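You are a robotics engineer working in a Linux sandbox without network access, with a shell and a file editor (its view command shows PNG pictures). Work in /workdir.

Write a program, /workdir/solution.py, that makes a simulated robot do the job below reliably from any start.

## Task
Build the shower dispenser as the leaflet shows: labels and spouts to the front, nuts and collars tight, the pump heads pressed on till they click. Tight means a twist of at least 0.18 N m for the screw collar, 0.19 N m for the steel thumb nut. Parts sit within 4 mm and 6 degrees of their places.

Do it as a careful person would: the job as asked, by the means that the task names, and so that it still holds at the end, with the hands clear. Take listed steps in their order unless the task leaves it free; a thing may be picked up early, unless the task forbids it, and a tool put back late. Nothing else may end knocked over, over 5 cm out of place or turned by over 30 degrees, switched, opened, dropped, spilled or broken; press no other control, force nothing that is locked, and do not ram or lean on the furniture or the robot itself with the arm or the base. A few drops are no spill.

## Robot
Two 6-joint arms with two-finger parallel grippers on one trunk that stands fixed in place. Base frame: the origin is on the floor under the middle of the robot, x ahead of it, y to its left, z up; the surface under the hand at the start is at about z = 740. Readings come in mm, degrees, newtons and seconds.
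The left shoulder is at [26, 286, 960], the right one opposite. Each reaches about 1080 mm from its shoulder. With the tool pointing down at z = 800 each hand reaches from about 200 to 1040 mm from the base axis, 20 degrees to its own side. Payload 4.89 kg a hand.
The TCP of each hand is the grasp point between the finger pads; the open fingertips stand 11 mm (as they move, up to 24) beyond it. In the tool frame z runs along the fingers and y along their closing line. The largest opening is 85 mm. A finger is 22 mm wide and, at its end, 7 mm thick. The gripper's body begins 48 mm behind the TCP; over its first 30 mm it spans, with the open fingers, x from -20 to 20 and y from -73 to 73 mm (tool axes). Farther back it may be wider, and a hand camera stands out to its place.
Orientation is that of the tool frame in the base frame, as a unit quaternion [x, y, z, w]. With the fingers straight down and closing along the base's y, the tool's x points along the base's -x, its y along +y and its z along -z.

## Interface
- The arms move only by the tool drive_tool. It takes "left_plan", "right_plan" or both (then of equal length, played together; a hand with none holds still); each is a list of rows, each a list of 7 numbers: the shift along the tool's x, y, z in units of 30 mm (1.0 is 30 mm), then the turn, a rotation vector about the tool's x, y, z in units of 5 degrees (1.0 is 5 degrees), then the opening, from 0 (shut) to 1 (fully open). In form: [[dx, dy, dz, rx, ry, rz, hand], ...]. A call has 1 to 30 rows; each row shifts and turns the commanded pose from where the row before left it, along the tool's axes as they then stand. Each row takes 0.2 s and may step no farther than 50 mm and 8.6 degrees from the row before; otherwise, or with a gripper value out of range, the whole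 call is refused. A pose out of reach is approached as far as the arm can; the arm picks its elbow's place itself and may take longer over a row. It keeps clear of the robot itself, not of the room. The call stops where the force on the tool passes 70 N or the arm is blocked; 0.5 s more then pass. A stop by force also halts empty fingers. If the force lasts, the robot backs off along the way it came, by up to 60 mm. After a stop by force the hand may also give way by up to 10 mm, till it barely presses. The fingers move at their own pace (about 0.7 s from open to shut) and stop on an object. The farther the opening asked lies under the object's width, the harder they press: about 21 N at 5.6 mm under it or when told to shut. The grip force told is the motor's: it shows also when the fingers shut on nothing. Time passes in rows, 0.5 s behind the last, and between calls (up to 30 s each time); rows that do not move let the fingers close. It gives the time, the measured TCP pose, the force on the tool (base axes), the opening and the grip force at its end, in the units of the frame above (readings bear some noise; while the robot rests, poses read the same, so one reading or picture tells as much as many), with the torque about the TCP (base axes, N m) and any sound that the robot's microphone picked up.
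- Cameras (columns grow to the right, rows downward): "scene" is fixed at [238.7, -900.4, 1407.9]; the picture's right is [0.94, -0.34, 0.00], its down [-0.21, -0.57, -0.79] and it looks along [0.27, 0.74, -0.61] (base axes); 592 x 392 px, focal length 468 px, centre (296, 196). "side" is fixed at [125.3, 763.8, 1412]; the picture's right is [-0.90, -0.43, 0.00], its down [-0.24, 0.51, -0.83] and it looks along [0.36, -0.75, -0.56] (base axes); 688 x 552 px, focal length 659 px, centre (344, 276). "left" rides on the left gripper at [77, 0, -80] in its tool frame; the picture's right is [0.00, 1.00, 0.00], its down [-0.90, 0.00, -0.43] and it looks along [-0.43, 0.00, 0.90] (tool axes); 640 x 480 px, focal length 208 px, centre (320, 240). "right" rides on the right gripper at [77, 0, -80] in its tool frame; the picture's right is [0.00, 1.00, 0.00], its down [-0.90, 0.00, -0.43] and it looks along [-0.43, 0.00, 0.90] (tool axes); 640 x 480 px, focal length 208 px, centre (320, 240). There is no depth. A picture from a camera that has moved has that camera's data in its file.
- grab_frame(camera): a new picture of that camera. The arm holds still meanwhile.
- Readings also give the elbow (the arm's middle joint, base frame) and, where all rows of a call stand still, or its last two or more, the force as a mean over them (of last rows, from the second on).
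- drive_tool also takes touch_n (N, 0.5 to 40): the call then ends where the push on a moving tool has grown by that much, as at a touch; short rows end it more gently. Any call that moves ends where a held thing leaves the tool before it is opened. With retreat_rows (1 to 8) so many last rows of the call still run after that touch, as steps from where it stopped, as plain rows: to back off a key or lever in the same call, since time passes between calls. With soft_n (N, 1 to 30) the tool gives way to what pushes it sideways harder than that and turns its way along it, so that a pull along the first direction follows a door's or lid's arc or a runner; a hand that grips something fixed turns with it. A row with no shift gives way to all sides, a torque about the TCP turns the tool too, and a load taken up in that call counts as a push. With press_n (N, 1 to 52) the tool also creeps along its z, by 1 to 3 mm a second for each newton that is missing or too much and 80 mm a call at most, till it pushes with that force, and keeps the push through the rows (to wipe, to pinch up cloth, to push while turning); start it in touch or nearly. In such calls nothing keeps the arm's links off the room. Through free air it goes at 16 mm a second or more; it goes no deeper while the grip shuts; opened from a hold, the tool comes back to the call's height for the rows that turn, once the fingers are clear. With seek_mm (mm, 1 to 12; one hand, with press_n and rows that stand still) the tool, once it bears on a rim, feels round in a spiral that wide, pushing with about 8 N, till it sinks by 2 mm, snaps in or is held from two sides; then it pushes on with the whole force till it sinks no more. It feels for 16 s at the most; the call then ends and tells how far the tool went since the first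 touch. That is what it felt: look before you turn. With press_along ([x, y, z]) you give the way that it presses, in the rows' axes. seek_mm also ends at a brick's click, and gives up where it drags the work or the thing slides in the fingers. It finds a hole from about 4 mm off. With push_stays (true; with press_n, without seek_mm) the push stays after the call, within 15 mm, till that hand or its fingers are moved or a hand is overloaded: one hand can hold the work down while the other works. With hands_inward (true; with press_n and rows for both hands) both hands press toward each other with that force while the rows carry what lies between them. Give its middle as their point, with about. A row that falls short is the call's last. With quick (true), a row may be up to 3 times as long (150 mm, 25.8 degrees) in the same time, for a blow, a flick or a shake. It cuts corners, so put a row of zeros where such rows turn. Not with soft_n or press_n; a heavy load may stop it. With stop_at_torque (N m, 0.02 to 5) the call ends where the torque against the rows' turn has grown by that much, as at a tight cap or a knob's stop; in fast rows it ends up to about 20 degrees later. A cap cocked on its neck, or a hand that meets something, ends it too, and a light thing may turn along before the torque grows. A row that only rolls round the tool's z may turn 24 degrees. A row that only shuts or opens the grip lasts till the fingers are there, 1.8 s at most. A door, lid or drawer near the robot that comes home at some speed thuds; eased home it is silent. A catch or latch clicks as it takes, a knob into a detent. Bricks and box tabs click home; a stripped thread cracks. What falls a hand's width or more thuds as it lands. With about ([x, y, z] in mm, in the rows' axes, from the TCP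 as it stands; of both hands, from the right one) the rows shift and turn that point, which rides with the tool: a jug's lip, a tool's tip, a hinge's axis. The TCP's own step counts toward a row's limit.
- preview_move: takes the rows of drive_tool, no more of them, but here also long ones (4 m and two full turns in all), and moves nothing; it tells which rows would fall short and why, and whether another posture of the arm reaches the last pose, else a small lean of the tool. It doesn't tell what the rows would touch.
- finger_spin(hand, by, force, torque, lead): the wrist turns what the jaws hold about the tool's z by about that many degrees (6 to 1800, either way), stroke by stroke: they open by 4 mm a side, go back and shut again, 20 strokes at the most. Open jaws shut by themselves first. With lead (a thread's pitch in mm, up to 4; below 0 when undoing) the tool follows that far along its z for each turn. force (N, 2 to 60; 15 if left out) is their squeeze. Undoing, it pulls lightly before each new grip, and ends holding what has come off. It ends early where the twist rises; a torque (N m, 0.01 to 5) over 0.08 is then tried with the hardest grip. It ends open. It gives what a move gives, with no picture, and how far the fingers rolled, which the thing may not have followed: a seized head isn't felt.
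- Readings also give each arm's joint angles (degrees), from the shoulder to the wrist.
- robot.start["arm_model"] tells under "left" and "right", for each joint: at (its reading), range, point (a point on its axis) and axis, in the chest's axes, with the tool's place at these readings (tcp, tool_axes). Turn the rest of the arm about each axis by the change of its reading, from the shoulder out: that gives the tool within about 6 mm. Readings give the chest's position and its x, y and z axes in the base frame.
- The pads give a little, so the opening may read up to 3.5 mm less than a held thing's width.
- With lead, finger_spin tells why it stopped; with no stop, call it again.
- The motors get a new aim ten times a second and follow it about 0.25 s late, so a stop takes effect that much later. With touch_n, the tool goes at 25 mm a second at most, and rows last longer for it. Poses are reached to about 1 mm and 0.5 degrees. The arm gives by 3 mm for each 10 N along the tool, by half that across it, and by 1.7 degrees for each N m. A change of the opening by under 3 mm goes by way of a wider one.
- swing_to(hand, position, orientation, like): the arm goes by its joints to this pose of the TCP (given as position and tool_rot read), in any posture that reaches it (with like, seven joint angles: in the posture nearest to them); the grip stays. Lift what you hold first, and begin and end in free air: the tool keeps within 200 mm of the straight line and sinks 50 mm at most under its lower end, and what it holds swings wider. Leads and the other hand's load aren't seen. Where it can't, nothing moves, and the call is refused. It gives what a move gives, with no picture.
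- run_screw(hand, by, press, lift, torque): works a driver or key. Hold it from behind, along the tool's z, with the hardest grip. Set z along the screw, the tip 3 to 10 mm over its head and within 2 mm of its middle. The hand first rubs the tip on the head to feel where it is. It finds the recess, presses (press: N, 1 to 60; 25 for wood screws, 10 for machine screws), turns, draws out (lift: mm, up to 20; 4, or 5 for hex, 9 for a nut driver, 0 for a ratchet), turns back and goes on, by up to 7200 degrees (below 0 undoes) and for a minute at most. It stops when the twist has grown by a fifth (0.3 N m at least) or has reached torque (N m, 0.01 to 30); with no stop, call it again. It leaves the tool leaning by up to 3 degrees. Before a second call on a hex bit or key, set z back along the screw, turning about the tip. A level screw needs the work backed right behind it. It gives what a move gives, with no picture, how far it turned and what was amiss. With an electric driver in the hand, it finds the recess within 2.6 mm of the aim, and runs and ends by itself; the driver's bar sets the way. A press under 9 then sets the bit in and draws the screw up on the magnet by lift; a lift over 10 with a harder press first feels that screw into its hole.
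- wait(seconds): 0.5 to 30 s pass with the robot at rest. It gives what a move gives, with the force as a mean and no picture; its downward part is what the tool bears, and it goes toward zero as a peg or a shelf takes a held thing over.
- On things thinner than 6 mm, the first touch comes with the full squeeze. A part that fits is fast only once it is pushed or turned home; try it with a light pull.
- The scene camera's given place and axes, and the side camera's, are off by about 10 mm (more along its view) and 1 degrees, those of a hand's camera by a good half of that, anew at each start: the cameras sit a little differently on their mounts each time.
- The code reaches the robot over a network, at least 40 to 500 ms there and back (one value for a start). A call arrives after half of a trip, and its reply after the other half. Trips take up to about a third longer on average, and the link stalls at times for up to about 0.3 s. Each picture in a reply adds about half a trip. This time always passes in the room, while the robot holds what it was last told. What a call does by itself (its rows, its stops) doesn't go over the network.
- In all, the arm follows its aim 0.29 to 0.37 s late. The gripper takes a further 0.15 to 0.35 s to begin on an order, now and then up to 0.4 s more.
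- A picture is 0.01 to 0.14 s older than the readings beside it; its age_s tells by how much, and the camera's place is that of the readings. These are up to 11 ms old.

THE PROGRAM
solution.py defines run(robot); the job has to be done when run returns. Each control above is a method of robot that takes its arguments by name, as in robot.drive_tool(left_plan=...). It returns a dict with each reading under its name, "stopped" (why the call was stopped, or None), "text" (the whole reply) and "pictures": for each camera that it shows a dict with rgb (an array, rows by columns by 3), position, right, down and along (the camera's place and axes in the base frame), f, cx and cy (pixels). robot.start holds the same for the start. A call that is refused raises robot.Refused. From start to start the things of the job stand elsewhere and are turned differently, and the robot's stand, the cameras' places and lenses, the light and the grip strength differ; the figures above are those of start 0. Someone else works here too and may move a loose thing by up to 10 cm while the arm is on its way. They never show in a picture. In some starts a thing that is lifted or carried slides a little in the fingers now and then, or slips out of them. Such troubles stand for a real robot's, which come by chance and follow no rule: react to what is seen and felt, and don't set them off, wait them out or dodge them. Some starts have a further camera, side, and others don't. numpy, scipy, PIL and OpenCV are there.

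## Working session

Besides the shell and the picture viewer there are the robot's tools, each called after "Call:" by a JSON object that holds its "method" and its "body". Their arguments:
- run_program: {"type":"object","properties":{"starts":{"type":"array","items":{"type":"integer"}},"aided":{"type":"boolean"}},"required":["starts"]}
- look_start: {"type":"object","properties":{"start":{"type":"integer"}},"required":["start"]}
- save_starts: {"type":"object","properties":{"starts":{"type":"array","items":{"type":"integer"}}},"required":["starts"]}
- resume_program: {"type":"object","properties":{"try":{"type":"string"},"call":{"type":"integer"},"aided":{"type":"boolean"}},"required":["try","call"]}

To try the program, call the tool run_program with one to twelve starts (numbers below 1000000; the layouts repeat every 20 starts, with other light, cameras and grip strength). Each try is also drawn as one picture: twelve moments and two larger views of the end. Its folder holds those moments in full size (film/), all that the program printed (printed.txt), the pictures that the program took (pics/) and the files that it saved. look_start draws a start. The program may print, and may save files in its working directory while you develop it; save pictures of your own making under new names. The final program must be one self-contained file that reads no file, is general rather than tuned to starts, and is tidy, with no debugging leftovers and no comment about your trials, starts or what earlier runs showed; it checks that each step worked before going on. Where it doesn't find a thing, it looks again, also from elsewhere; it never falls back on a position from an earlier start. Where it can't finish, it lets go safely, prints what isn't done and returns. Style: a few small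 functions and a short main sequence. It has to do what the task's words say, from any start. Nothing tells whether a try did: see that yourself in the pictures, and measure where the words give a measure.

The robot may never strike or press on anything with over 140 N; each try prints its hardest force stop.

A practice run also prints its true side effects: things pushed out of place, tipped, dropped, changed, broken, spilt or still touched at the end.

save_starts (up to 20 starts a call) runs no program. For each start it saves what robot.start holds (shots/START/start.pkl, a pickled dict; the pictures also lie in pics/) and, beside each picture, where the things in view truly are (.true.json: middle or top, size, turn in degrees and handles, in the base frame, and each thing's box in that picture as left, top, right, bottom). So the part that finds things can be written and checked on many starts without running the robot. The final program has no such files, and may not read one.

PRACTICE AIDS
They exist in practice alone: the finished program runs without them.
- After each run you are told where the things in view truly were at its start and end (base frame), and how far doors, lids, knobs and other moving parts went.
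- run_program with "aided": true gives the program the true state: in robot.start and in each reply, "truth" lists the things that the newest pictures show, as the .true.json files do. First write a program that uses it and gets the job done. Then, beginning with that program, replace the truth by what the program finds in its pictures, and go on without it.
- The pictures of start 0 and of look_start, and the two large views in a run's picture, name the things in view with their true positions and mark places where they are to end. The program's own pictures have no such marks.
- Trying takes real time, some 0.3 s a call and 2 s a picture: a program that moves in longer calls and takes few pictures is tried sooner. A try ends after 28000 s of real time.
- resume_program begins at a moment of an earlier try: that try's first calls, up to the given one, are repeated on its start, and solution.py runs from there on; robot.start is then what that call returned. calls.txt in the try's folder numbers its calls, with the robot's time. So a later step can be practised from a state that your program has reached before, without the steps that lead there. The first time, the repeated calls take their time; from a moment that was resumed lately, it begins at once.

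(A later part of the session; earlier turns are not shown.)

```bash
cd /workdir && wc -l src/*.py && cat build.sh && cat src/a_shapes.py src/b_*.py
```

```text
  232 src/a_shapes.py
  299 src/b_vision.py
  168 src/c_arm.py
  223 src/d_bench.py
  296 src/e_handling.py
  154 src/f_job.py
 1372 total
#!/bin/bash
cd /workdir; cat src/[a-z]_*.py > sol.py; if [ "$1" = final ]; then cp sol.py solution.py; else cat sol.py dbg.py > solution.py; fi; python -m pyflakes sol.py 2>/dev/null; python -c "import sol"
"""Builds the shower dispenser: bottles, lock bar, thumb nuts, pumps, collars, pump heads.

Everything is found with the two hand cameras, by fitting the parts' known shapes to the
edges in the pictures. Units: mm, degrees, N, N m. A pose is a 4 x 4 matrix in the base frame.
"""
from collections import namedtuple
from contextlib import suppress
from functools import lru_cache
from itertools import islice, product, takewhile
from operator import itemgetter

import cv2
import numpy as np
from scipy.optimize import least_squares
from scipy.spatial.transform import Rotation

TABLE = 740.0


# ---------------------------------------------------------------- poses

def frame(x=0.0, y=0.0, z=0.0, yaw=0.0):
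    return nudge([x, y, z, 0, 0, yaw])


def nudge(step):
    """The pose made of a shift and a rotation vector."""
    pose = np.eye(4)
    pose[:3, :3] = Rotation.from_rotvec(step[3:], degrees=True).as_matrix()
    pose[:3, 3] = step[:3]
    return pose


def apply(pose, points):
    return np.asarray(points, float) @ pose[:3, :3].T + pose[:3, 3]


def yaw_of(pose):
    return np.degrees(np.arctan2(-pose[0, 1], pose[1, 1]))


def tilt_of(pose):
    return np.degrees(np.arccos(np.clip(pose[2, 2], -1, 1)))


def wrap(angle, period=360):
    return (angle + period / 2) % period - period / 2


def apart(a, b):
    """The level distance between two poses."""
    return np.linalg.norm(a[:2, 3] - b[:2, 3])


def raised(pose, height):
    return frame(z=height) @ pose


def upright(pose, z):
    return frame(*pose[:2, 3], z, yaw_of(pose))


inv = np.linalg.inv


# ---------------------------------------------------------------- shapes
# An edge is a list of samples, each a point and a second one a little farther along it.
# A part's frame has its origin in the middle of its foot; its front looks along -y.

def line(a, b, pitch=6.0):
    a, b = np.array(a, float), np.array(b, float)
    length = np.linalg.norm(b - a)
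    count = max(2, round(length / pitch))
    points = a + (b - a) * np.linspace(0, 1, count + 2)[1:-1, None]
    return np.stack([points, points + (b - a) / length * 0.1], 1)


def ring(radius, z, x=0.0):
    angles = np.linspace(0, 2 * np.pi, int(10 + 1.5 * radius), endpoint=False)[:, None] + [0, 0.01]
    return np.stack([x + radius * np.cos(angles), radius * np.sin(angles), z + 0 * angles], -1)


def rect(x0, x1, y0, y1, z, pitch=6.0):
    corners = [(x0, y0, z), (x1, y0, z), (x1, y1, z), (x0, y1, z)]
    return np.vstack([line(corners[i - 1], corners[i], pitch) for i in range(4)])


def uprights(xs, ys, z0, z1):
    return np.vstack([line((x, y, z0), (x, y, z1), 8) for x in xs for y in ys])


def block(x0, x1, y0, y1, z0, z1, corner=0.0):
    return [(x0 + x1) / 2, (y0 + y1) / 2, (z0 + z1) / 2, (x1 - x0) / 2, (y1 - y0) / 2, (z1 - z0) / 2, corner]


def rod(radius, z0, z1, x=0.0):
    return block(x - radius, x + radius, -radius, radius, z0, z1, radius)


def gap(points, solids):
    """How far the points lie outside these blocks and rods."""
    out = abs(points - solids[..., :3]) - solids[..., 3:6]
    flat, high = out[..., :2] + solids[..., 6:], out[..., 2]
    flat = np.linalg.norm(np.maximum(flat, 0), axis=-1) + np.minimum(flat.max(-1), 0) - solids[..., 6]
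    return np.hypot(np.maximum(flat, 0), np.maximum(high, 0)) + np.minimum(np.maximum(flat, high), 0)


class Shape:
    """marks: level edges to search for; edges: further ones to fit; face: points of known
    colour; blocks: upright blocks and rods; flanks: rods whose outline is fitted too;
    period: the turn after which it looks the same, 0 for a round part."""

    def __init__(self, marks, blocks, face=(), edges=(), flanks=(), period=0):
        self.marks, self.edges = (np.vstack([np.empty((0, 2, 3)), *lines]) for lines in (marks, edges))
        self.blocks, self.flanks = np.reshape(blocks, (-1, 7)), np.reshape(flanks, (-1, 7))
        self.solids = np.vstack([self.blocks, self.flanks])
        self.face, self.period = np.reshape(face, (-1, 3)).astype(float), period
        self.radius = np.linalg.norm(self.marks[:, 0, :2], axis=1).max(initial=0)
        low, high = (self.solids[:, :3] - self.solids[:, 3:6]).min(0), (self.solids[:, :3] + self.solids[:, 3:6]).max(0)
        self.bounds, self.height = np.r_[(low + high) / 2, (high - low) / 2, 0], high[2]
        self.points = np.vstack([self.outline(eye)[:, 0] for eye in 1e4 * np.eye(3)[:2]])

    def outline(self, eye):
        """All edge samples as seen from eye."""
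        edges = [self.marks, self.edges]
        for x, y, z, radius, _, half, _ in self.flanks:
            toward = np.arctan2(eye[1] - y, eye[0] - x)
            spread = np.arccos(radius / max(radius, np.hypot(eye[0] - x, eye[1] - y)))
            for angle in (toward - spread, toward + spread):
                foot = np.array([x + radius * np.cos(angle), y + radius * np.sin(angle), z])
                edges.append(line(foot - [0, 0, half], foot + [0, 0, half], max(3.0, half / 5)))
        return np.vstack(edges)

    def distance(self, points):
        return gap(points[..., None, :], self.solids).min(-1)

    def hides(self, points, eye):
        """Which points lie behind a solid, as seen from eye."""
        rays = (eye - points) / np.linalg.norm(eye - points, axis=1, keepdims=True) + 1e-9
        middle, half = self.solids[:, None, :3], self.solids[:, None, 3:6]
        walls = (np.stack([middle - half, middle + half]) - points) / rays
        enter, leave = np.maximum(walls.min(0).max(-1), 1.5), walls.max(0).min(-1)
        solid, point = crossed = np.nonzero(enter < leave)
        probes = points[point] + rays[point] * np.linspace(enter[crossed], leave[crossed], 7)[..., None]
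        return np.isin(np.arange(len(points)), point[gap(probes, self.solids[solid]).min(0) < -0.3])

    def laid(self, turn):
        """The pose in which it lies on the origin, turned by this rotation vector."""
        pose = nudge([0, 0, 0, *turn]) @ frame(z=-self.height / 2)
        return raised(pose, -apply(pose, self.points)[:, 2].min() if np.any(turn) else self.height / 2)

    def tumbled(self, tilt):
        """What shows of it from above when it is laid over by tilt about its y."""
        pose = self.laid([0, tilt, 0])
        eye = apply(inv(pose), [0, 0, 1e4])
        edges = self.outline(eye)
        marks = apply(pose, edges[~self.hides(edges[:, 0], eye)])
        ways = marks[:, 1] - marks[:, 0]
        marks = marks[abs(ways[:, 2]) < 0.8 * np.linalg.norm(ways, axis=1)]
        spine = np.outer(np.linspace(0.3, 0.7, 5), [0, 0, self.height])
        face = apply(pose, spine if 30 < abs(tilt) < 150 else self.face)
        for _ in range(3):
            face[:, 2] -= self.distance(apply(inv(pose), face))
        for points in (marks, face):
            points[..., 2] = 2 * np.round(points[..., 2] / 2)
        return Shape([marks], self.solids, face, period=360 if tilt % 180 else self.period)


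def dots(radius, z):
    return ring(radius, z)[::2, 0]


POCKETS, STUDS = (-78.0, 0.0, 78.0), (-137.0, 137.0)
SHAPES = {
    'bracket': Shape(
        marks=[*(line((x + side, -24, 26), (x + side, 24, 26), 8) for x in POCKETS for side in (-26, 26)),
               *(line((x - 24, -26, 26), (x + 24, -26, 26), 8) for x in POCKETS),
               *(line((x, -32, z), (x, 32, z), 10) for x, z in ((-158, 8), (-112, 26), (112, 26), (158, 8))),
               line((-158, 32.4, 63), (158, 32.4, 63), 10)],
        edges=[line((-158, -32, 8), (-112, -32, 8)), line((112, -32, 8), (158, -32, 8)),
               line((-112, -32, 26), (112, -32, 26), 12), uprights((-158, 158), (32,), 8, 63)],
        face=[(x, y, 26) for x in (-108, -39, 39, 108) for y in (-20, 0, 20)],
        blocks=[block(-158, 158, -32, 36, 0, 8), block(-158, 158, 32.4, 36, 0, 63),
                *(block(-112, 112, y, y + 6, 0, 26) for y in (-32, 26)),
                *(block(x0, x1, -32, 32, 0, 26) for x0, x1 in ((-112, -104), (-52, -26), (26, 52), (104, 112)))],
        flanks=[rod(radius, z0, z1, x) for x in STUDS for radius, z0, z1 in ((5.8, 8, 93), (2.6, 93, 117.5))],
        period=360),
    'bottle': Shape(
        marks=[ring(8, 112.5), ring(12, 112.5), rect(-24, 24, -24, 24, 84)],
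        edges=[rect(-24.3, 24.3, -24.3, 24.3, 0.7), uprights((-23.8, 23.8), (-23.8, 23.8), 4, 81)],
        face=[*dots(10, 112.5), *dots(19, 85)],
        blocks=[block(-25, 25, -25, 25, 0, 85, 4), rod(12, 85, 112.5)], flanks=[rod(12.3, 87, 112)], period=90),
    'bar': Shape(
        marks=[rect(-153, 153, -20, 20, 8, 8), *(ring(14, 8, x) for x in POCKETS), *(ring(3.4, 8, x) for x in STUDS)],
        edges=[rect(-153, 153, -20, 20, 0, 8)],
        face=[(x, y, 8) for x in (-146, -115, -39, 39, 115, 146) for y in (-12, 12)],
        blocks=[block(-153, 153, -20, 20, 0, 8)], period=180),
    'rest': Shape(marks=[], blocks=[block(-115, 115, -8, 8, 0, 6), *(block(x, x + 10, -28, 28, 0, 12) for x in (-115, 105))]),
    'nut': Shape(
        marks=[ring(12.1, 14), ring(2.9, 14)], edges=[ring(12.3, 5), ring(5.8, 0), ring(2.9, 0)],
        face=dots(7.5, 14), blocks=[], flanks=[rod(12.5, 5, 14), rod(5.8, 0, 5)]),
    'collar': Shape(
        marks=[ring(16.2, 18), ring(6.45, 18)], edges=[ring(16.2, 0), ring(13, 0)],
        face=dots(11.5, 18), blocks=[], flanks=[rod(16.5, 0, 18)]),
    'pump': Shape(
        marks=[ring(11.9, 94), ring(3.3, 121.4)], face=dots(9, 95),
        edges=[ring(2.4, 2.6), ring(7.5, 67.5), ring(6, 95), ring(5.9, 110.5)],
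        blocks=[rod(11.8, 93.8, 94.2), rod(3.3, 118, 121.4)],
        flanks=[rod(2.4, 2.6, 62), rod(7.6, 67.5, 93), rod(5.9, 95, 110.5), rod(4.2, 111, 118)]),
    'head': Shape(
        marks=[ring(11.4, 19.3), rect(-3.7, 3.7, -35.5, -13, 17.5, 3)[:-2]],
        edges=[ring(12.1, 0.3), ring(4.3, 0), rect(-3.7, 3.7, -35.5, -13, 13, 3)[:-2]],
        face=[*dots(7, 19.3), *((0, -y, 17.5) for y in range(15, 35, 2))],
        blocks=[block(-3.7, 3.7, -35.5, 0, 13, 17.5), rod(11.4, 0, 19.3)], flanks=[rod(12.1, 0.3, 18)], period=360),
    'rack': Shape(
        marks=[rect(-95, 95, -21, 21, 101)], face=[(x, y, 101) for x in (-85, -30, 30, 85) for y in (-12, 12)],
        blocks=[block(-97, 97, -21, 21, 93, 101), block(-97, 97, -30, 30, 0, 8),
                block(-97, -88, -25, 25, 0, 93), block(88, 97, -25, 25, 0, 93)], period=180),
    'leaflet': Shape(
        marks=[line((-212, 0, 0), (212, 0, 0), 10)], edges=[line((x, 0, 0), (x, 140, 200), 10) for x in (-212, 212)],
        face=[(x, 14, 20) for x in range(-200, 201, 25)],
        blocks=[block(-212, 212, 0.7 * z, 190, 0, z) for z in (0.2, *range(19, 267, 19))], period=360),
}
# How a part may come to lie when it falls: its tilt, and how high over the table its lowest point then is.
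RESTS = {
    'bottle': [*product((0, 35, 70, 90, 105), (0, 12, 26))],
    'bar': [*product((0, 12, 24), (0, 12)), (0, 93), (0, 120)],
    'pump': [*product((70, 84, 95, 115), (0, 18)), (90, 101), (0, 8), (0, 29)],
    'nut': [*product((0, 90, 180), (0, 8, 104))],
    'collar': [*product((0, 40, 90, 140, 180), (0, 8, 108))],
    'head': [*product((0, 90, -90, 180), (0, 8, 101)), (0, 144)],
}


# ---------------------------------------------------------------- pictures

# Against the table's colour: log(red / green), log(blue / green), how far they stray, and the least brightness.
COLOURS = {'orange': (0.86, -1.0, 0.35, 0), 'cream': (0.28, -0.36, 0.09, 0), 'green': (-0.31, -0.61, 0.3, 0),
           'grey': (0.23, -0.23, 0.13, 0), 'light': (0.23, -0.23, 0.13, 70), 'paper': (0.23, -0.23, 0.13, 0),
           'wood': (0.5, -0.6, 0.18, 0)}
TIPS = np.array([0.0, 23.1, 112.1])  # the middle between the open fingertips, in a hand camera's axes


class Thing:
    """place: its x and z on the bracket, once it sits there; origin: where it was last picked up;
    stops: the spots on the table that it has been taken to."""

    def __init__(self, kind, pose, colour='grey', shape=None):
        self.kind, self.pose, self.colour, self.shape = kind, pose, colour, shape or SHAPES[kind]
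        self.place, self.origin, self.stops = None, pose, []

    @property
    def stands(self):
        return tilt_of(self.pose) < 3

    @property
    def middle(self):
        return frame(*apply(self.pose, [0, 0, self.shape.height / 2]))

    @property
    def top(self):
        return apply(self.pose, self.shape.points)[:, 2].max()

    def distance(self, points):
        return self.shape.distance(apply(inv(self.pose), points))


def joined(things, origin, view):
    """One thing made of these, which stand square to origin, with the marks that the view shows."""
    marks, blocks, edges, flanks = [], [], [], []
    for thing in things:
        shape, shift = thing.shape, (inv(origin) @ thing.pose)[:3, 3]
        shown = view.sees(apply(thing.pose, shape.marks[:, 0]), things)
        marks.append(shape.marks[shown] + shift)
        edges += [shape.marks[~shown] + shift, shape.edges + shift]
        blocks += [*shape.blocks + [*shift, 0, 0, 0, 0]]
        flanks += [*shape.flanks + [*shift, 0, 0, 0, 0]]
    return Thing('assembly', origin, shape=Shape(marks, blocks, edges=edges, flanks=flanks, period=360))


def fingertip(width):
    """How far the fingertips stand beyond the TCP at this opening."""
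    return 0.92 * np.sqrt(57.15 ** 2 - (width / 2 - 4.93) ** 2) - 28.6


def finger(width):
    """Corners of the finger on the +y side, from its tip to its knuckle, in the tool frame."""
    y, z = width / 2, fingertip(width)
    rungs = [(11, y, y + 7.5, z), (11, y, y + 15, z - 18), (14, y, y + 32, z - 42), (20, y, 73, -55)]
    return np.array([[(side * x, across, height) for side in (-1, 1) for across in (inner, outer)]
                     for x, inner, outer, height in rungs])


def place_of(picture):
    return np.vstack([np.column_stack([picture[key] for key in ('right', 'down', 'along', 'position')]), [0, 0, 0, 1]])


class View:
    """A hand camera's picture; mount corrects the camera's given place."""

    def __init__(self, picture, mount):
        self.given = place_of(picture)
        self.focal, self.centre = picture['f'], np.array([picture['cx'], picture['cy']]) - 0.5
        self.remount(mount)
        rgb = picture['rgb'].astype(np.float32) + 2
        blue = rgb[(rgb[..., 2] > 1.28 * rgb[..., 0]) & (rgb[..., 2] > 35)]
        rgb /= np.median(blue if len(blue) > 500 else rgb.reshape(-1, 3), axis=0)
        self.image = cv2.GaussianBlur(100 * np.sqrt(rgb), (0, 0), 0.6)
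        self.chroma = 2 * np.log(self.image[..., ::2] / self.image[..., 1:2])
        self.free, self.novel = np.ones((2, *rgb.shape[:2]), np.float32)
        self.free[385:] = 0
        for side in (-1, 1):
            corners = self.project(apply(picture['tool'], finger(picture['width']) * [1, side, 1]))
            for link in zip(corners, corners[1:]):
                paint(self.free, np.vstack(link), 0)
        self.free = cv2.erode(self.free, np.ones((5, 5)), borderValue=0)

    def remount(self, mount):
        pose = self.given @ frame(*TIPS) @ nudge(mount) @ frame(*-TIPS)
        self.eye, self.to_camera = pose[:3, 3], inv(pose)

    def project(self, points):
        local = apply(self.to_camera, points)
        return local[..., :2] / np.maximum(local[..., 2:], 1.0) * self.focal + self.centre

    def likeness(self, colour):
        *chroma, spread, least = COLOURS[colour]
        tinted = np.exp(-0.5 * ((self.chroma - np.float32(chroma)) ** 2).sum(-1) / spread ** 2)
        return tinted * np.clip((self.image[..., 1] - least) / 12, 0.2, 1) * self.novel

    def discount(self, things):
        """Lets the places where these things show count less in a search."""
        cube = np.array([*product((-1, 1), repeat=3)])
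        for thing in things:
            for solid in thing.shape.solids:
                paint(self.novel, self.project(apply(thing.pose, solid[:3] + solid[3:6] * cube)), 0.3)

    def sees(self, points, things):
        """Which points neither the fingers nor these things hide."""
        seen = sample(self.free, self.project(points)[None])[0] > 0.99
        for thing in things:
            local = inv(thing.pose)
            seen &= ~thing.shape.hides(apply(local, points), apply(local, self.eye))
        return seen

    def match(self, edges, reach):
        """For each edge sample: the strongest edge within reach pixels across it, the way
        across, and whether there is one."""
        ends = self.project(edges)
        at, along = ends[:, 0], ends[:, 1] - ends[:, 0]
        along /= np.linalg.norm(along, axis=1, keepdims=True) + 1e-9
        across = along[:, ::-1] * [-1, 1]
        offsets = np.arange(-reach - 0.5, reach + 0.51, 0.25)
        path = at[:, None] + across[:, None] * offsets[:, None]
        profile = sum(sample(self.image, path + along[:, None] * side, cv2.BORDER_REPLICATE) for side in (-1, 0, 1)) / 3
        slope = np.linalg.norm(profile[:, 4:] - profile[:, :-4], axis=2)
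        before, here, after = slope[:, :-2], slope[:, 1:-1], slope[:, 2:]
        peaks = here * (here >= before) * (here > after)
        best = np.arange(len(at)), (peaks * np.exp(-0.5 * (offsets[3:-3] / reach) ** 2)).argmax(1)
        offset = offsets[3:-3][best[1]] + 0.125 * ((before - after) / (before - 2 * here + after - 1e-6))[best]
        found = peaks[best] > 4
        return at + across * (offset * found)[:, None], across, found


def sample(image, pixels, border=cv2.BORDER_CONSTANT):
    return cv2.remap(image, pixels.astype(np.float32), None, cv2.INTER_LINEAR, borderMode=border)


def paint(image, corners, value):
    cv2.fillConvexPoly(image, cv2.convexHull(corners.round().astype(np.int32)), value)


def scan(thing, views, reach, turn):
    """The poses, level with the thing's and within reach and turn of it, where its marks
    and colour show best in the views. Yields (score, pose), the best first."""
    shape, around = thing.shape, thing.pose
    cell = (1.0 if shape.radius < 30 else 1.3 if shape.radius < 50 else 2.0) * np.interp(np.max(reach), (8, 50), (0.6, 1.5))
    turn = min(turn, shape.period / 2)
    steps = round(turn * shape.radius / 240)
    half = np.ceil(np.broadcast_to(reach, 2) / cell).astype(int)
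    pad = int(shape.radius / cell) + 2
    grid = np.stack(np.meshgrid(*(np.arange(-n - pad, n + pad + 1) * cell for n in half), indexing='ij'), -1)
    likeness = [view.likeness(thing.colour) for view in views]
    lines, tints = {}, {}
    for z in {*shape.marks[:, 0, 2].round(1), *shape.face[:, 2]}:
        plane = apply(around, np.dstack([grid, np.full(grid.shape[:2], z)]))
        line_sum, tint_sum, weights = 0j, 0.0, 1e-3
        for view, like in zip(views, likeness):
            pixels = view.project(plane)
            weight = sample(view.free, pixels) * (300 / np.linalg.norm(plane - view.eye, axis=2)) ** 4
            flat = cv2.GaussianBlur(sample(view.image, pixels, cv2.BORDER_REPLICATE), (0, 0), 0.6)
            doubled = ((np.gradient(flat, axis=0) + 1j * np.gradient(flat, axis=1)) ** 2).sum(-1)
            line_sum = line_sum - weight * doubled / (abs(doubled) + 20)
            tint_sum, weights = tint_sum + weight * sample(like, pixels), weights + weight
        lines[z], tints[z] = (line_sum / (weights + 0.1)).astype(np.complex64), np.float32(tint_sum / weights)

    def under(layers, point):
        i, j = np.rint(point[:2] / cell).astype(int) + pad
        return layers[point[2].round(1)][i:i + 2 * half[0] + 1, j:j + 2 * half[1] + 1]

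    best, best_yaw = np.zeros((2, int(turn // 23) + 1, *(2 * half + 1)), np.float32)
    for yaw in np.arange(-steps, steps + 1) * turn / max(steps, 1):
        turned, sector = frame(yaw=yaw), int((yaw + turn) // 46)
        marks = apply(turned, shape.marks)
        ways = np.exp(-2j * np.angle((marks[:, 1] - marks[:, 0]) @ [1, 1j, 0])).astype(np.complex64)
        score = sum(under(lines, point) * way for point, way in zip(marks[:, 0], ways)).real / len(ways)
        if len(shape.face):
            score *= sum(under(tints, point) for point in apply(turned, shape.face)) / len(shape.face)
        best_yaw[sector][score > best[sector]] = yaw
        best[sector] = np.maximum(best[sector], score)
    for _ in range(200):
        sector, i, j = peak = np.unravel_index(best.argmax(), best.shape)
        yield float(best[peak]), around @ frame(*((i, j) - half) * cell, 0, best_yaw[peak])
        cv2.circle(best[sector], (int(j), int(i)), int(np.clip(shape.radius, 10, 20) / cell), 0, -1)


ON_TABLE = (10, 10, 0, 0, 0, 20)


def fit(thing, views, others=(), slack=ON_TABLE, about=None, reaches=(3, 2, 1.5, 1.2), mount=None):
    """Moves the thing till its edges lie on those in the views, and tells what share of them
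    does. slack is how far it may shift and turn along the axes of about, its own if left out.
    A mount, if given, is refined in place along with it, by six more figures of slack."""
    start, about = thing.pose, thing.pose if about is None else about
    slack = np.array(slack, float)
    step, loose, given = 0 * slack, slack > 0, np.copy(mount)

    def settle(values):
        step[loose] = values
        thing.pose = about @ nudge(step[:6]) @ inv(about) @ start
        if mount is not None:
            mount[:] = given + step[6:]
            for view in views:
                view.remount(mount)

    def misfit(values):
        settle(values)
        gaps = [((view.project(apply(thing.pose, points)) - at) * across).sum(1) for view, points, at, across in pairs]
        return np.concatenate([*gaps, values / slack[loose]])

    for reach in reaches:
        pairs, total = [], 0
        for view in views:
            edges = thing.shape.outline(apply(inv(thing.pose), view.eye))
            edges = edges[view.sees(apply(thing.pose, edges[:, 0]), [thing, *others])]
            if len(edges):
                at, across, found = view.match(apply(thing.pose, edges), reach)
                pairs.append((view, edges[found, 0], at[found], across[found]))
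                total += len(edges)
        if total < 10:
            return 0.0
        gaps = misfit(least_squares(misfit, step[loose], loss='cauchy', f_scale=max(0.3, reach / 4), max_nfev=12).x)
    return (abs(gaps[:-loose.sum()]) < 0.7).sum() / total


def refit(thing, views, others=(), **options):
    """A fit, tried again from farther off where the first leaves many edges unexplained."""
    start = thing.pose
    best = fit(thing, views, others, **options), thing.pose
    if best[0] < 0.75:
        thing.pose = start
        best = max(best, (fit(thing, views, others, reaches=(6, 4, 2, 1.2), **options), thing.pose), key=itemgetter(0))
    thing.pose = best[1]
    return best[0]


def candidates(like, others, views, reach, turn, count=1):
    """Up to count things like this one, round its pose; in a wide search, only in places that are not taken."""
    wide, found = np.max(reach) > 20, []
    peaks = takewhile(lambda peak: peak[0] > (0.2 if wide else 0.12), scan(like, views, reach, turn))
    trials = (Thing(like.kind, pose, like.colour, like.shape) for _, pose in peaks)
    free = (trial for trial in trials if not wide or all(other.distance(trial.middle[:3, 3]) > 2 for other in others + found))
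    for trial in islice(free, count + 6 * wide):
        nearest = sorted(views, key=lambda view: np.linalg.norm(view.eye - trial.middle[:3, 3]))[:4]
        if refit(trial, nearest, others) > (0.4 + 0.1 * wide if like.colour in ('grey', 'light') else 0.3):
            found.append(trial)
        if len(found) == count:
            break
    return found


def identify(part, others, views, reach):
    """The part's likeliest pose within reach of where it was, however it lies, and how well that fits the views."""
    def free(points):
        return min(other.distance(points).min() for other in others) > 0.5

    for view in views:
        view.discount(others)
    guesses, best = [], (0.0, part.pose)
    for tilt, height in RESTS[part.kind]:
        shape, lie = part.shape.tumbled(tilt), part.shape.laid([0, tilt, 0])
        like = Thing(part.kind, frame(*part.middle[:2, 3], TABLE + height), part.colour, shape)
        peaks = (peak for peak in scan(like, views, reach, 180) if free(apply(peak[1], shape.face)))
        guesses += [(score * 0.95 ** rank, pose @ lie, apply(inv(lie), shape.face))
                    for rank, (score, pose) in enumerate(islice(peaks, 8))]
    for _, pose, face in sorted(guesses, key=itemgetter(0))[-45:]:
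        trial = Thing(part.kind, pose, part.colour)
        share = refit(trial, views, others, slack=(8, 8, 8, 10, 10, 10), about=trial.middle)
        face = apply(trial.pose, face)
        if free(face):
            novel = np.mean([sample(view.novel, view.project(face)[None]) for view in views])
            best = max(best, (share * (0.75 + 0.25 * novel), trial.pose), key=itemgetter(0))
    return best


def rough_mount(pictures):
    """The camera's shift on its mount, from where its open fingertips show in all pictures."""
    bright = cv2.GaussianBlur(np.max([picture['rgb'].max(2) for picture in pictures], 0), (0, 0), 0.7)
    dark = np.uint8(bright < 0.5 * np.median(bright[200:330, 280:360]))
    _, labels = cv2.connectedComponents(cv2.morphologyEx(dark, cv2.MORPH_OPEN, np.ones((3, 3))))
    hand = np.isin(labels, labels[-1]) & (labels > 0)
    tips = []
    for first in (170, 320):
        rows, columns = np.nonzero(hand[230:, first:first + 150])
        tips.append((first + columns[rows <= rows.min() + 2].mean(), 229.5 + rows.min()))
    seen = (np.array(tips) + 0.5 - [pictures[0]['cx'], pictures[0]['cy']]) / pictures[0]['f']
    return np.r_[TIPS - np.r_[seen.mean(0), 1] * 91 / (seen[1, 0] - seen[0, 0]), 0, 0, 0]


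def print_on(bottle, side, view, others):
    """How strongly the label's lines of print show on this side; None if the view can't tell."""
    across, height = np.meshgrid(np.arange(-13.0, 14), np.arange(76.0, 22, -1))
    points = apply(bottle.pose @ frame(yaw=side), np.dstack([across, 0 * across - 25, height]))
    pixels = view.project(points)
    area = cv2.contourArea(np.float32(pixels[[0, 0, -1, -1], [0, -1, -1, 0]]))
    if area < 350 or not view.sees(points[::7, ::13].reshape(-1, 3), [bottle, *others]).all():
        return None
    profile = sample(view.image, pixels).mean((1, 2))
    bands = sum(weight * np.exp(-0.5 * ((height[:, 0] - z) / 2.5) ** 2) for z, weight in ((69, 0.7), (49, 1), (32, 0.4)))
    terms = np.column_stack([bands, np.vander(np.linspace(-1, 1, len(bands)), 5)])
    return abs(np.linalg.lstsq(terms, profile, rcond=None)[0][0]) / profile.mean()
```

```bash
cd /workdir && cat src/c_*.py src/d_*.py
```

```text
# ---------------------------------------------------------------- arms

DOWN = np.diag([-1.0, 1, -1, 1])  # the tool pointing down; at yaw 0 its camera is on the robot's side
CAMERA = np.array([[0, -0.9028, -0.4301, 77], [1, 0, 0, 0], [0, -0.4301, 0.9028, -80], [0, 0, 0, 1]])
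REACH = 805.0  # from an arm's hub to its wrist


class Trouble(Exception):
    """A step has not worked."""


@lru_cache
def fingers(width):
    """Points all over both fingers, in the tool frame."""
    rungs = finger(width)
    links = [np.linspace(low, high, 6) for low, high in zip(rungs, rungs[1:])]
    points = np.concatenate([np.linspace(link[:, :2], link[:, 2:], 5).reshape(-1, 3) for link in links])
    return np.vstack([points, points * [1, -1, 1]])


HOUSING = np.vstack([[*product((65, 82, 100), (-14, 0, 14), (-74, -100))], [*product((-20, 0, 20), (-15, 0, 15), (-48,))],
                     dots(55, -80), dots(45, -130), dots(45, -190)])
JOINT = np.vstack([dots(58, 0), dots(42, -42), [0, 0, -60]])


class Arm:
    def __init__(self, robot, name):
        self.robot, self.name, self.side = robot, name, 1 if name == 'left' else -1
        self.hub = np.array([60.0, 420 * self.side, 960])
        self.mount, self.camera_offsets = np.zeros(6), []
        self.held, self.grip, self.gripped = None, None, 0.0
        self.opening, self.clicked = 85.0, False
        self.read(robot.start)

    def read(self, reply):
        self.pose = frame(*reply[self.name + '_position'])
        self.pose[:3, :3] = Rotation.from_quat(reply[self.name + '_tool_rot']).as_matrix()
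        self.width = reply[self.name + '_gripper_width']
        self.clicked = self.clicked or 'snap' in reply['text']
        if self.held:
            self.held.pose = self.pose @ self.grip
        return reply

    def hold(self, part):
        """Notes that the fingers have shut on the part."""
        self.held, self.grip, self.gripped, self.opening = part, inv(self.pose) @ part.pose, self.width, 0

    def wrist(self, pose):
        """The middles of the three wrist joints, from the hand back."""
        first = apply(pose, [0, 0, -242])
        x, y, _ = first - self.hub
        plane = np.arctan2(y, x) + self.side * np.arcsin(134 / max(134, np.hypot(x, y)))
        across = np.array([-np.sin(plane), np.cos(plane), 0])
        link = np.cross(pose[:3, 2], across)
        second = first - 100 * link / np.linalg.norm(link)
        return first, second, second + 134 * self.side * across

    def body(self, pose):
        """Points all over the hand's housing and the wrist."""
        return np.vstack([apply(pose, HOUSING), *(joint + JOINT for joint in self.wrist(pose))])

    def bulk(self, pose):
        """The same, with the fingers and what they hold."""
        points = [self.body(pose), apply(pose, fingers(max(self.width, self.opening)))]
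        return np.vstack([*points, apply(pose @ self.grip, self.held.shape.points)] if self.held else points)

    def heading(self, pose):
        x, y, _ = self.wrist(pose)[2] - self.hub
        return np.degrees(np.arctan2(y, x))

    def twist(self, pose):
        """How far the wrist is rolled from its middle in this pose."""
        first, second, _ = self.wrist(pose)
        x, y, _ = (second - first) @ pose[:3, :3]
        return np.degrees(np.arctan2(y, x))

    def spare(self, pose):
        """How far the wrist then is from the end of its reach, and from the robot itself."""
        (x, y, _), _, third = self.wrist(pose)
        distance = np.linalg.norm(third - self.hub)
        return min(REACH - distance, distance - 170, x - 290 + 0.15 * min(0, self.side * y))

    def reaches(self, pose):
        return self.spare(pose) > 0 and abs(self.twist(pose)) < 160

    def climb(self, pose, height):
        """Up from pose as far as the arm reaches, then on to that height nearer to its hub."""
        wrist, rise = self.wrist(pose)[2] - self.hub, max(0, height - pose[2, 3])
        out, up = wrist[:2], wrist[2]
        ceiling = np.sqrt(max(0, REACH ** 2 - out @ out)) - up
        excess = max(0, 1 - np.sqrt(REACH ** 2 - (up + rise) ** 2) / np.linalg.norm(out))
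        return raised(pose, np.clip(ceiling, 0, rise)), frame(*-excess * out, rise) @ pose

    def path(self, start, goal, step=45.0):
        """Poses in a straight line to goal, with the wrist rolling within its range."""
        ends = []
        for pose in (start, goal):
            yaw = self.heading(pose) + self.twist(pose)
            lean = Rotation.from_matrix((frame(yaw=-yaw) @ pose @ DOWN)[:3, :3]).as_rotvec(degrees=True)
            ends.append(np.r_[pose[:3, 3], yaw, lean])
        change = ends[1] - ends[0]
        count = int(max(np.linalg.norm(change[:3]) / step, (abs(change[3]) + np.linalg.norm(change[4:])) / 8)) + 1
        return [frame(*way[:4]) @ nudge([0, 0, 0, *way[4:]]) @ DOWN for way in np.linspace(*ends, count + 1)]

    def drive(self, steps, **options):
        """Runs these steps, each a pose as seen from the one before."""
        rows = [[*step[:3, 3] / 30, *Rotation.from_matrix(step[:3, :3]).as_rotvec(degrees=True) / 5, self.opening / 85]
                for step in steps]
        for first in range(0, len(rows), 30):
            plan = {self.name + '_plan': np.array(rows[first:first + 30]).tolist()}
            try:
                reply = self.read(self.robot.drive_tool(**plan, **options))
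            except self.robot.Refused as refusal:
                raise Trouble(f'a move was refused: {refusal}') from None
            if self.held and (self.width < self.gripped - 5 or 'left the tool' in reply['text']):
                part, self.held = self.held, None
                raise Trouble(f'the {part.kind} has left the fingers')
            if reply['stopped']:
                break
        return reply

    def move(self, goal, step=45.0, **options):
        poses = self.path(self.pose, goal, step)
        reply = self.drive([inv(a) @ b for a, b in zip(poses, poses[1:])], **options)
        if 'left the tool' in reply['text']:
            return self.move(goal, step, **options)
        if not options and np.linalg.norm((self.pose - goal)[:3, 3]) > 12:
            raise Trouble(f'the {self.name} arm fell short: {reply["stopped"]}')
        return reply

    def settle(self, goal, within=0.4):
        """Moves to goal, then takes out what error is left."""
        self.move(goal)
        for _ in range(6):
            if apart(self.pose, goal) < within and abs(wrap(yaw_of(self.pose) - yaw_of(goal))) < 0.8 * within:
                break
            self.move(0.3 * self.pose + 0.7 * goal)

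    def lower(self, goal, force):
        """Goes down to goal in stages, each aimed anew, till a push of that force stops it."""
        depth = self.pose[2, 3] - goal[2, 3]
        for height in np.linspace(depth, 0, int(np.clip(depth / 9, 1, 4)) + 1)[1:]:
            if self.move(raised(goal, height), step=4, touch_n=force)['stopped']:
                break

    def spin(self, **options):
        return self.read(self.robot.finger_spin(hand=self.name, force=15, **options))

    def set_opening(self, opening):
        self.opening = min(opening, 85)
        self.drive([np.eye(4)])

    def picture(self):
        """A picture, with the camera's place brought in line with the TCP's readings."""
        picture = dict(self.robot.grab_frame(camera=self.name)['pictures'][self.name])
        tool = place_of(picture) @ inv(CAMERA)
        self.camera_offsets.append((tool - self.pose)[:3, 3])
        offset = np.median(self.camera_offsets, axis=0)
        picture['position'] = picture['position'] - offset
        self.pose = frame(*-offset) @ tool
        if self.held:
            self.held.pose = self.pose @ self.grip
        return picture | {'tool': self.pose, 'width': self.width}

    def look(self):
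        return View(self.picture(), self.mount)


# ---------------------------------------------------------------- the bench: what lies where

# kind, colour, how many, height of the foot; those that are surest to find come first
STOCK = [('leaflet', 'paper', 1, TABLE), ('rack', 'wood', 1, TABLE), ('bracket', 'grey', 1, TABLE),
         ('bottle', 'orange', 1, TABLE), ('bottle', 'cream', 1, TABLE), ('bottle', 'green', 1, TABLE),
         ('pump', 'light', 3, TABLE + 8), ('collar', 'light', 3, TABLE), ('nut', 'light', 2, TABLE),
         ('head', 'grey', 3, TABLE)]
SIDES = (0, 90, 180, 270)
MIDDLE, EXTENT = frame(675, 0, 0, -90), (650, 375)  # the part of the table that the arms reach


class Bench:
    def __init__(self, robot):
        self.robot = robot
        self.arms = [Arm(robot, 'right'), Arm(robot, 'left')]
        self.things, self.bracket = [], None

    def all(self, kind):
        return [thing for thing in self.things if thing.kind == kind]

    def but(self, *things):
        return [thing for thing in self.things if thing not in things]

    def mounted(self):
        return [thing for thing in self.things if thing.place]

    def seat(self, place):
        return self.bracket.pose @ frame(place[0], 0, place[1])

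    def clearance(self, points, *ignored):
        """The least distance from these points to the things on the bench, up to 50."""
        least = 50.0
        for thing in self.but(*ignored):
            local = apply(inv(thing.pose), points)
            near = local[gap(local, thing.shape.bounds) < least]
            least = thing.shape.distance(near).min(initial=least)
        return least

    def room(self, arm, poses):
        """The least clearance of the hand, with what it holds, in these poses."""
        points = np.vstack([arm.bulk(pose) for pose in poses])
        return min(self.clearance(points, arm.held), points[:, 2].min() - TABLE)

    def go(self, arm, goal):
        """Takes the hand to goal: directly if that is near and free, else over all things."""
        other = self.arms[arm is self.arms[0]]
        if np.linalg.norm(other.pose[:3, 3] - self.berth(other)[:3, 3]) > 30:
            self.travel(other, self.berth(other))
        if apart(arm.pose, goal) < 120 and self.room(arm, arm.path(arm.pose, goal, 10)[1:]) > 12:
            return arm.move(goal)
        return self.travel(arm, goal)

    def travel(self, arm, goal):
        """Up, across and down; a part is carried no higher than it has to be."""
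        hang = max(pose[2, 3] - arm.bulk(pose)[:, 2].min() for pose in (arm.pose, goal))
        for height in np.arange(TABLE + (45 if arm.held else 150) + hang, 1200, 20):
            route = [*arm.climb(arm.pose, height), *arm.climb(goal, height)[::-1]]
            if self.room(arm, arm.path(route[1], route[2], 15)) > 18:
                break
        for pose in [*route, goal]:
            if np.linalg.norm(pose[:3, 3] - arm.pose[:3, 3]) > 4 or pose is goal:
                arm.move(pose)

    @staticmethod
    def berth(arm):
        return frame(400, 540 * arm.side, 1080) @ DOWN

    def overview(self, arm, yaw=0, shift=0):
        """Pictures of this arm's half of the table."""
        pictures = []
        for x, y in ((500, 420), (720, 400), (740, 90), (500, 110)):
            self.go(arm, frame(x - shift / 2, (y + shift) * arm.side, 1060, yaw * arm.side) @ DOWN)
            pictures.append(arm.picture())
        return pictures

    def calibrate(self, arm, pictures):
        """Finds how the camera sits on the hand, from views of the lock bar from all sides; gives the bar."""
        views = [View(picture, rough_mount(pictures)) for picture in pictures]
        _, pose = next(scan(Thing('bar', raised(MIDDLE, TABLE + 12)), views, EXTENT, 45))
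        for x, y, z, yaw in ((0, 0, 940, 0), (0, 40, 940, -90), (0, -40, 940, 90), (20, 0, 1040, -150 * arm.side)):
            arm.move(frame(pose[0, 3] + x, pose[1, 3] + y, z, yaw + arm.heading(pose) * (z > 1000)) @ DOWN)
            pictures = [*pictures, arm.picture()]
        results = []
        for lean in (0, 0.7, -0.7):
            mount = rough_mount(pictures) + [0, 0, 0, lean, 0, 0]
            views = [View(picture, mount) for picture in pictures]
            bar = Thing('bar', next(scan(Thing('bar', pose), views[:4], 20, 4))[1])
            fit(bar, views, slack=ON_TABLE + (0, 0, 0, 1, 1, 1), mount=mount, reaches=(8, 6, 4, 3))
            results.append((fit(bar, views, slack=ON_TABLE + (1,) * 6, mount=mount), mount, bar))
        share, arm.mount, bar = max(results, key=itemgetter(0))
        return bar if share > 0.65 else None

    def survey(self):
        """Calibrates both cameras and finds everything on the table."""
        views = []
        for arm in self.arms:
            for yaw, shift in ((0, 0), (30, 40), (-30, -40)):
                pictures = self.overview(arm, yaw, shift)
                bar = self.calibrate(arm, pictures)
                if bar:
                    break
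            else:
                raise Trouble('the lock bar is not to be found')
            views += [View(picture, arm.mount) for picture in pictures]
        self.things = [bar, Thing('rest', upright(bar.pose, TABLE))]
        self.take_stock(views)

    def overviews(self):
        """Pictures of the whole table, each time from other places."""
        for yaw, shift in ((50, 40), (-50, -50), (90, -20)):
            yield [View(picture, arm.mount) for arm in self.arms for picture in self.overview(arm, yaw, shift)]

    def take_stock(self, views):
        """Adds the things that are still missing."""
        for kind, colour, count, foot in STOCK:
            missing = count - sum(thing.colour == colour for thing in self.all(kind))
            if missing:
                like = Thing(kind, raised(MIDDLE, foot), colour)
                self.things += candidates(like, self.things, views, EXTENT, 45 if kind == 'leaflet' else 180, missing)

    def pick(self, kind, colour=None):
        """The loose thing of this kind that has the most room round it; looks for one if none is known."""
        overviews = self.overviews()
        while not (loose := [thing for thing in self.all(kind) if colour in (None, thing.colour) and not thing.place]):
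            views = next(overviews, None)
            if not views:
                raise Trouble(f'no {kind} is to be found')
            self.take_stock(views)
        return max(loose, key=lambda thing: self.clearance(apply(thing.pose, dots(25, 20)), thing))

    def spot(self, thing, views, reach=12, turn=10):
        """Finds the thing in these views, near where it was."""
        if thing.stands:
            found = candidates(thing, self.but(thing), views, reach, turn)
        else:
            trial = Thing(thing.kind, thing.pose, thing.colour)
            found = [trial] * int(refit(trial, views, self.but(thing), slack=(3, 3, 0, 0, 0, 3), about=trial.middle) > 0.35)
        if found:
            thing.pose = found[0].pose
        return bool(found)

    def spot_assembly(self, view, reach=8, turn=3):
        """Finds the bracket with all that is on it."""
        whole = joined(self.mounted(), self.bracket.pose, view)
        found = len(whole.shape.marks) > 40 and candidates(whole, self.but(*self.mounted()), [view], reach, turn)
        if found:
            self.shift_assembly(found[0].pose)
        return bool(found)

    def shift_assembly(self, pose):
        self.bracket.pose = pose
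        for thing in self.mounted():
            thing.pose = self.seat(thing.place)

    def vantage(self, arm, pose, height, back=0, yaws=range(0, 360, 15)):
        """A free hand pose, at this height or over it and drawn back by so much, from which to look down on pose."""
        for z in np.arange(height, 1100, 20):
            hands = [frame(*pose[:2, 3], z, yaw) @ frame(back) @ DOWN for yaw in yaws]
            for hand in sorted(hands, key=lambda hand: abs(arm.twist(hand)) - 3 * min(0, arm.spare(hand))):
                hand = arm.climb(hand, z)[1]
                if abs(arm.twist(hand)) < 160 and self.room(arm, [hand]) > 15:
                    return hand
        return arm.climb(frame(*pose[:2, 3], 1130, arm.heading(pose)) @ DOWN, 1130)[1]

    def nearest_arm(self, pose):
        return self.arms[int(pose[1, 3] > 0)]

    def circle(self, pose, height):
        """Views of this place from three sides."""
        arm, pose, views = self.nearest_arm(pose), frame(max(380, pose[0, 3]), pose[1, 3]), []
        arm.opening = 85
        for turn in (-110, 0, 110):
            self.go(arm, self.vantage(arm, pose, height, 0, arm.heading(pose) + turn + np.array([0, 15, -15])))
            views.append(arm.look())
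        return views

    def find(self, part):
        """Looks for a part that may lie anyhow: round the place where it was, then all over the table.
        Tells whether it was found."""
        last = upright(part.middle, TABLE)
        best = 0.35, last
        spots = [frame(x, y, TABLE) for x in (520, 780) for y in range(-500, 501, 250)]
        for part.pose in [last, *sorted(spots, key=lambda spot: apart(spot, last))]:
            share, part.pose = identify(part, self.but(part), self.circle(part.pose, 930), 150)
            if share > 0.25:
                views = self.circle(part.middle, max(890, part.top + 60))
                best = max(best, identify(part, self.but(part), views, 30), key=itemgetter(0))
            if best[0] > (0.5 if part.kind == 'bottle' else 0.65):
                break
        part.pose = pose = best[1]
        if tilt_of(pose) < 8:
            part.pose = upright(pose, pose[2, 3] if pose[2, 3] > TABLE + 3 else TABLE)
        return pose is not last

    def watch(self, view, part):
        """Keeps track of the loose things round the part."""
        for thing in self.but(part):
            if thing.kind in HANDLING and not thing.place and apart(thing.pose, part.pose) < 200:
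                if view.sees(apply(thing.pose, thing.shape.face), self.but(thing)).all():
                    self.spot(thing, [view]) or self.spot(thing, [view], 120, 180)

    def face_label(self, arm, bottle):
        """Turns the bottle's frame so that its front is the side with the label; tells whether it could."""
        stands, seen = {}, {}
        for side in SIDES:
            hands = (bottle.pose @ frame(yaw=side + skew) @ frame(0, -out, height, 90) @ DOWN
                     for out, height in ((25, 155), (10, 190), (0, 155)) for skew in (0, 25, -25))
            stands[side] = next((hand for hand in hands if arm.reaches(hand) and self.room(arm, [hand]) > 10), None)
        stands = {side: hand for side, hand in stands.items() if hand is not None}
        while stands and max(seen.values(), default=0) < 0.045:
            side = min(stands, key=lambda side: abs(arm.twist(stands[side]) - arm.twist(arm.pose)))
            self.go(arm, stands.pop(side))
            view = arm.look()
            if not self.spot(bottle, [view]):
                raise Trouble('the bottle has moved')
            if (strength := print_on(bottle, side, view, self.but(bottle))) is not None:
                seen[side] = strength
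        labelled = [max(seen, key=seen.get)] if max(seen.values(), default=0) > 0.025 else [*{*SIDES} - {*seen}]
        if len(labelled) == 1:
            bottle.pose = bottle.pose @ frame(yaw=labelled[0])
        return len(labelled) == 1
```

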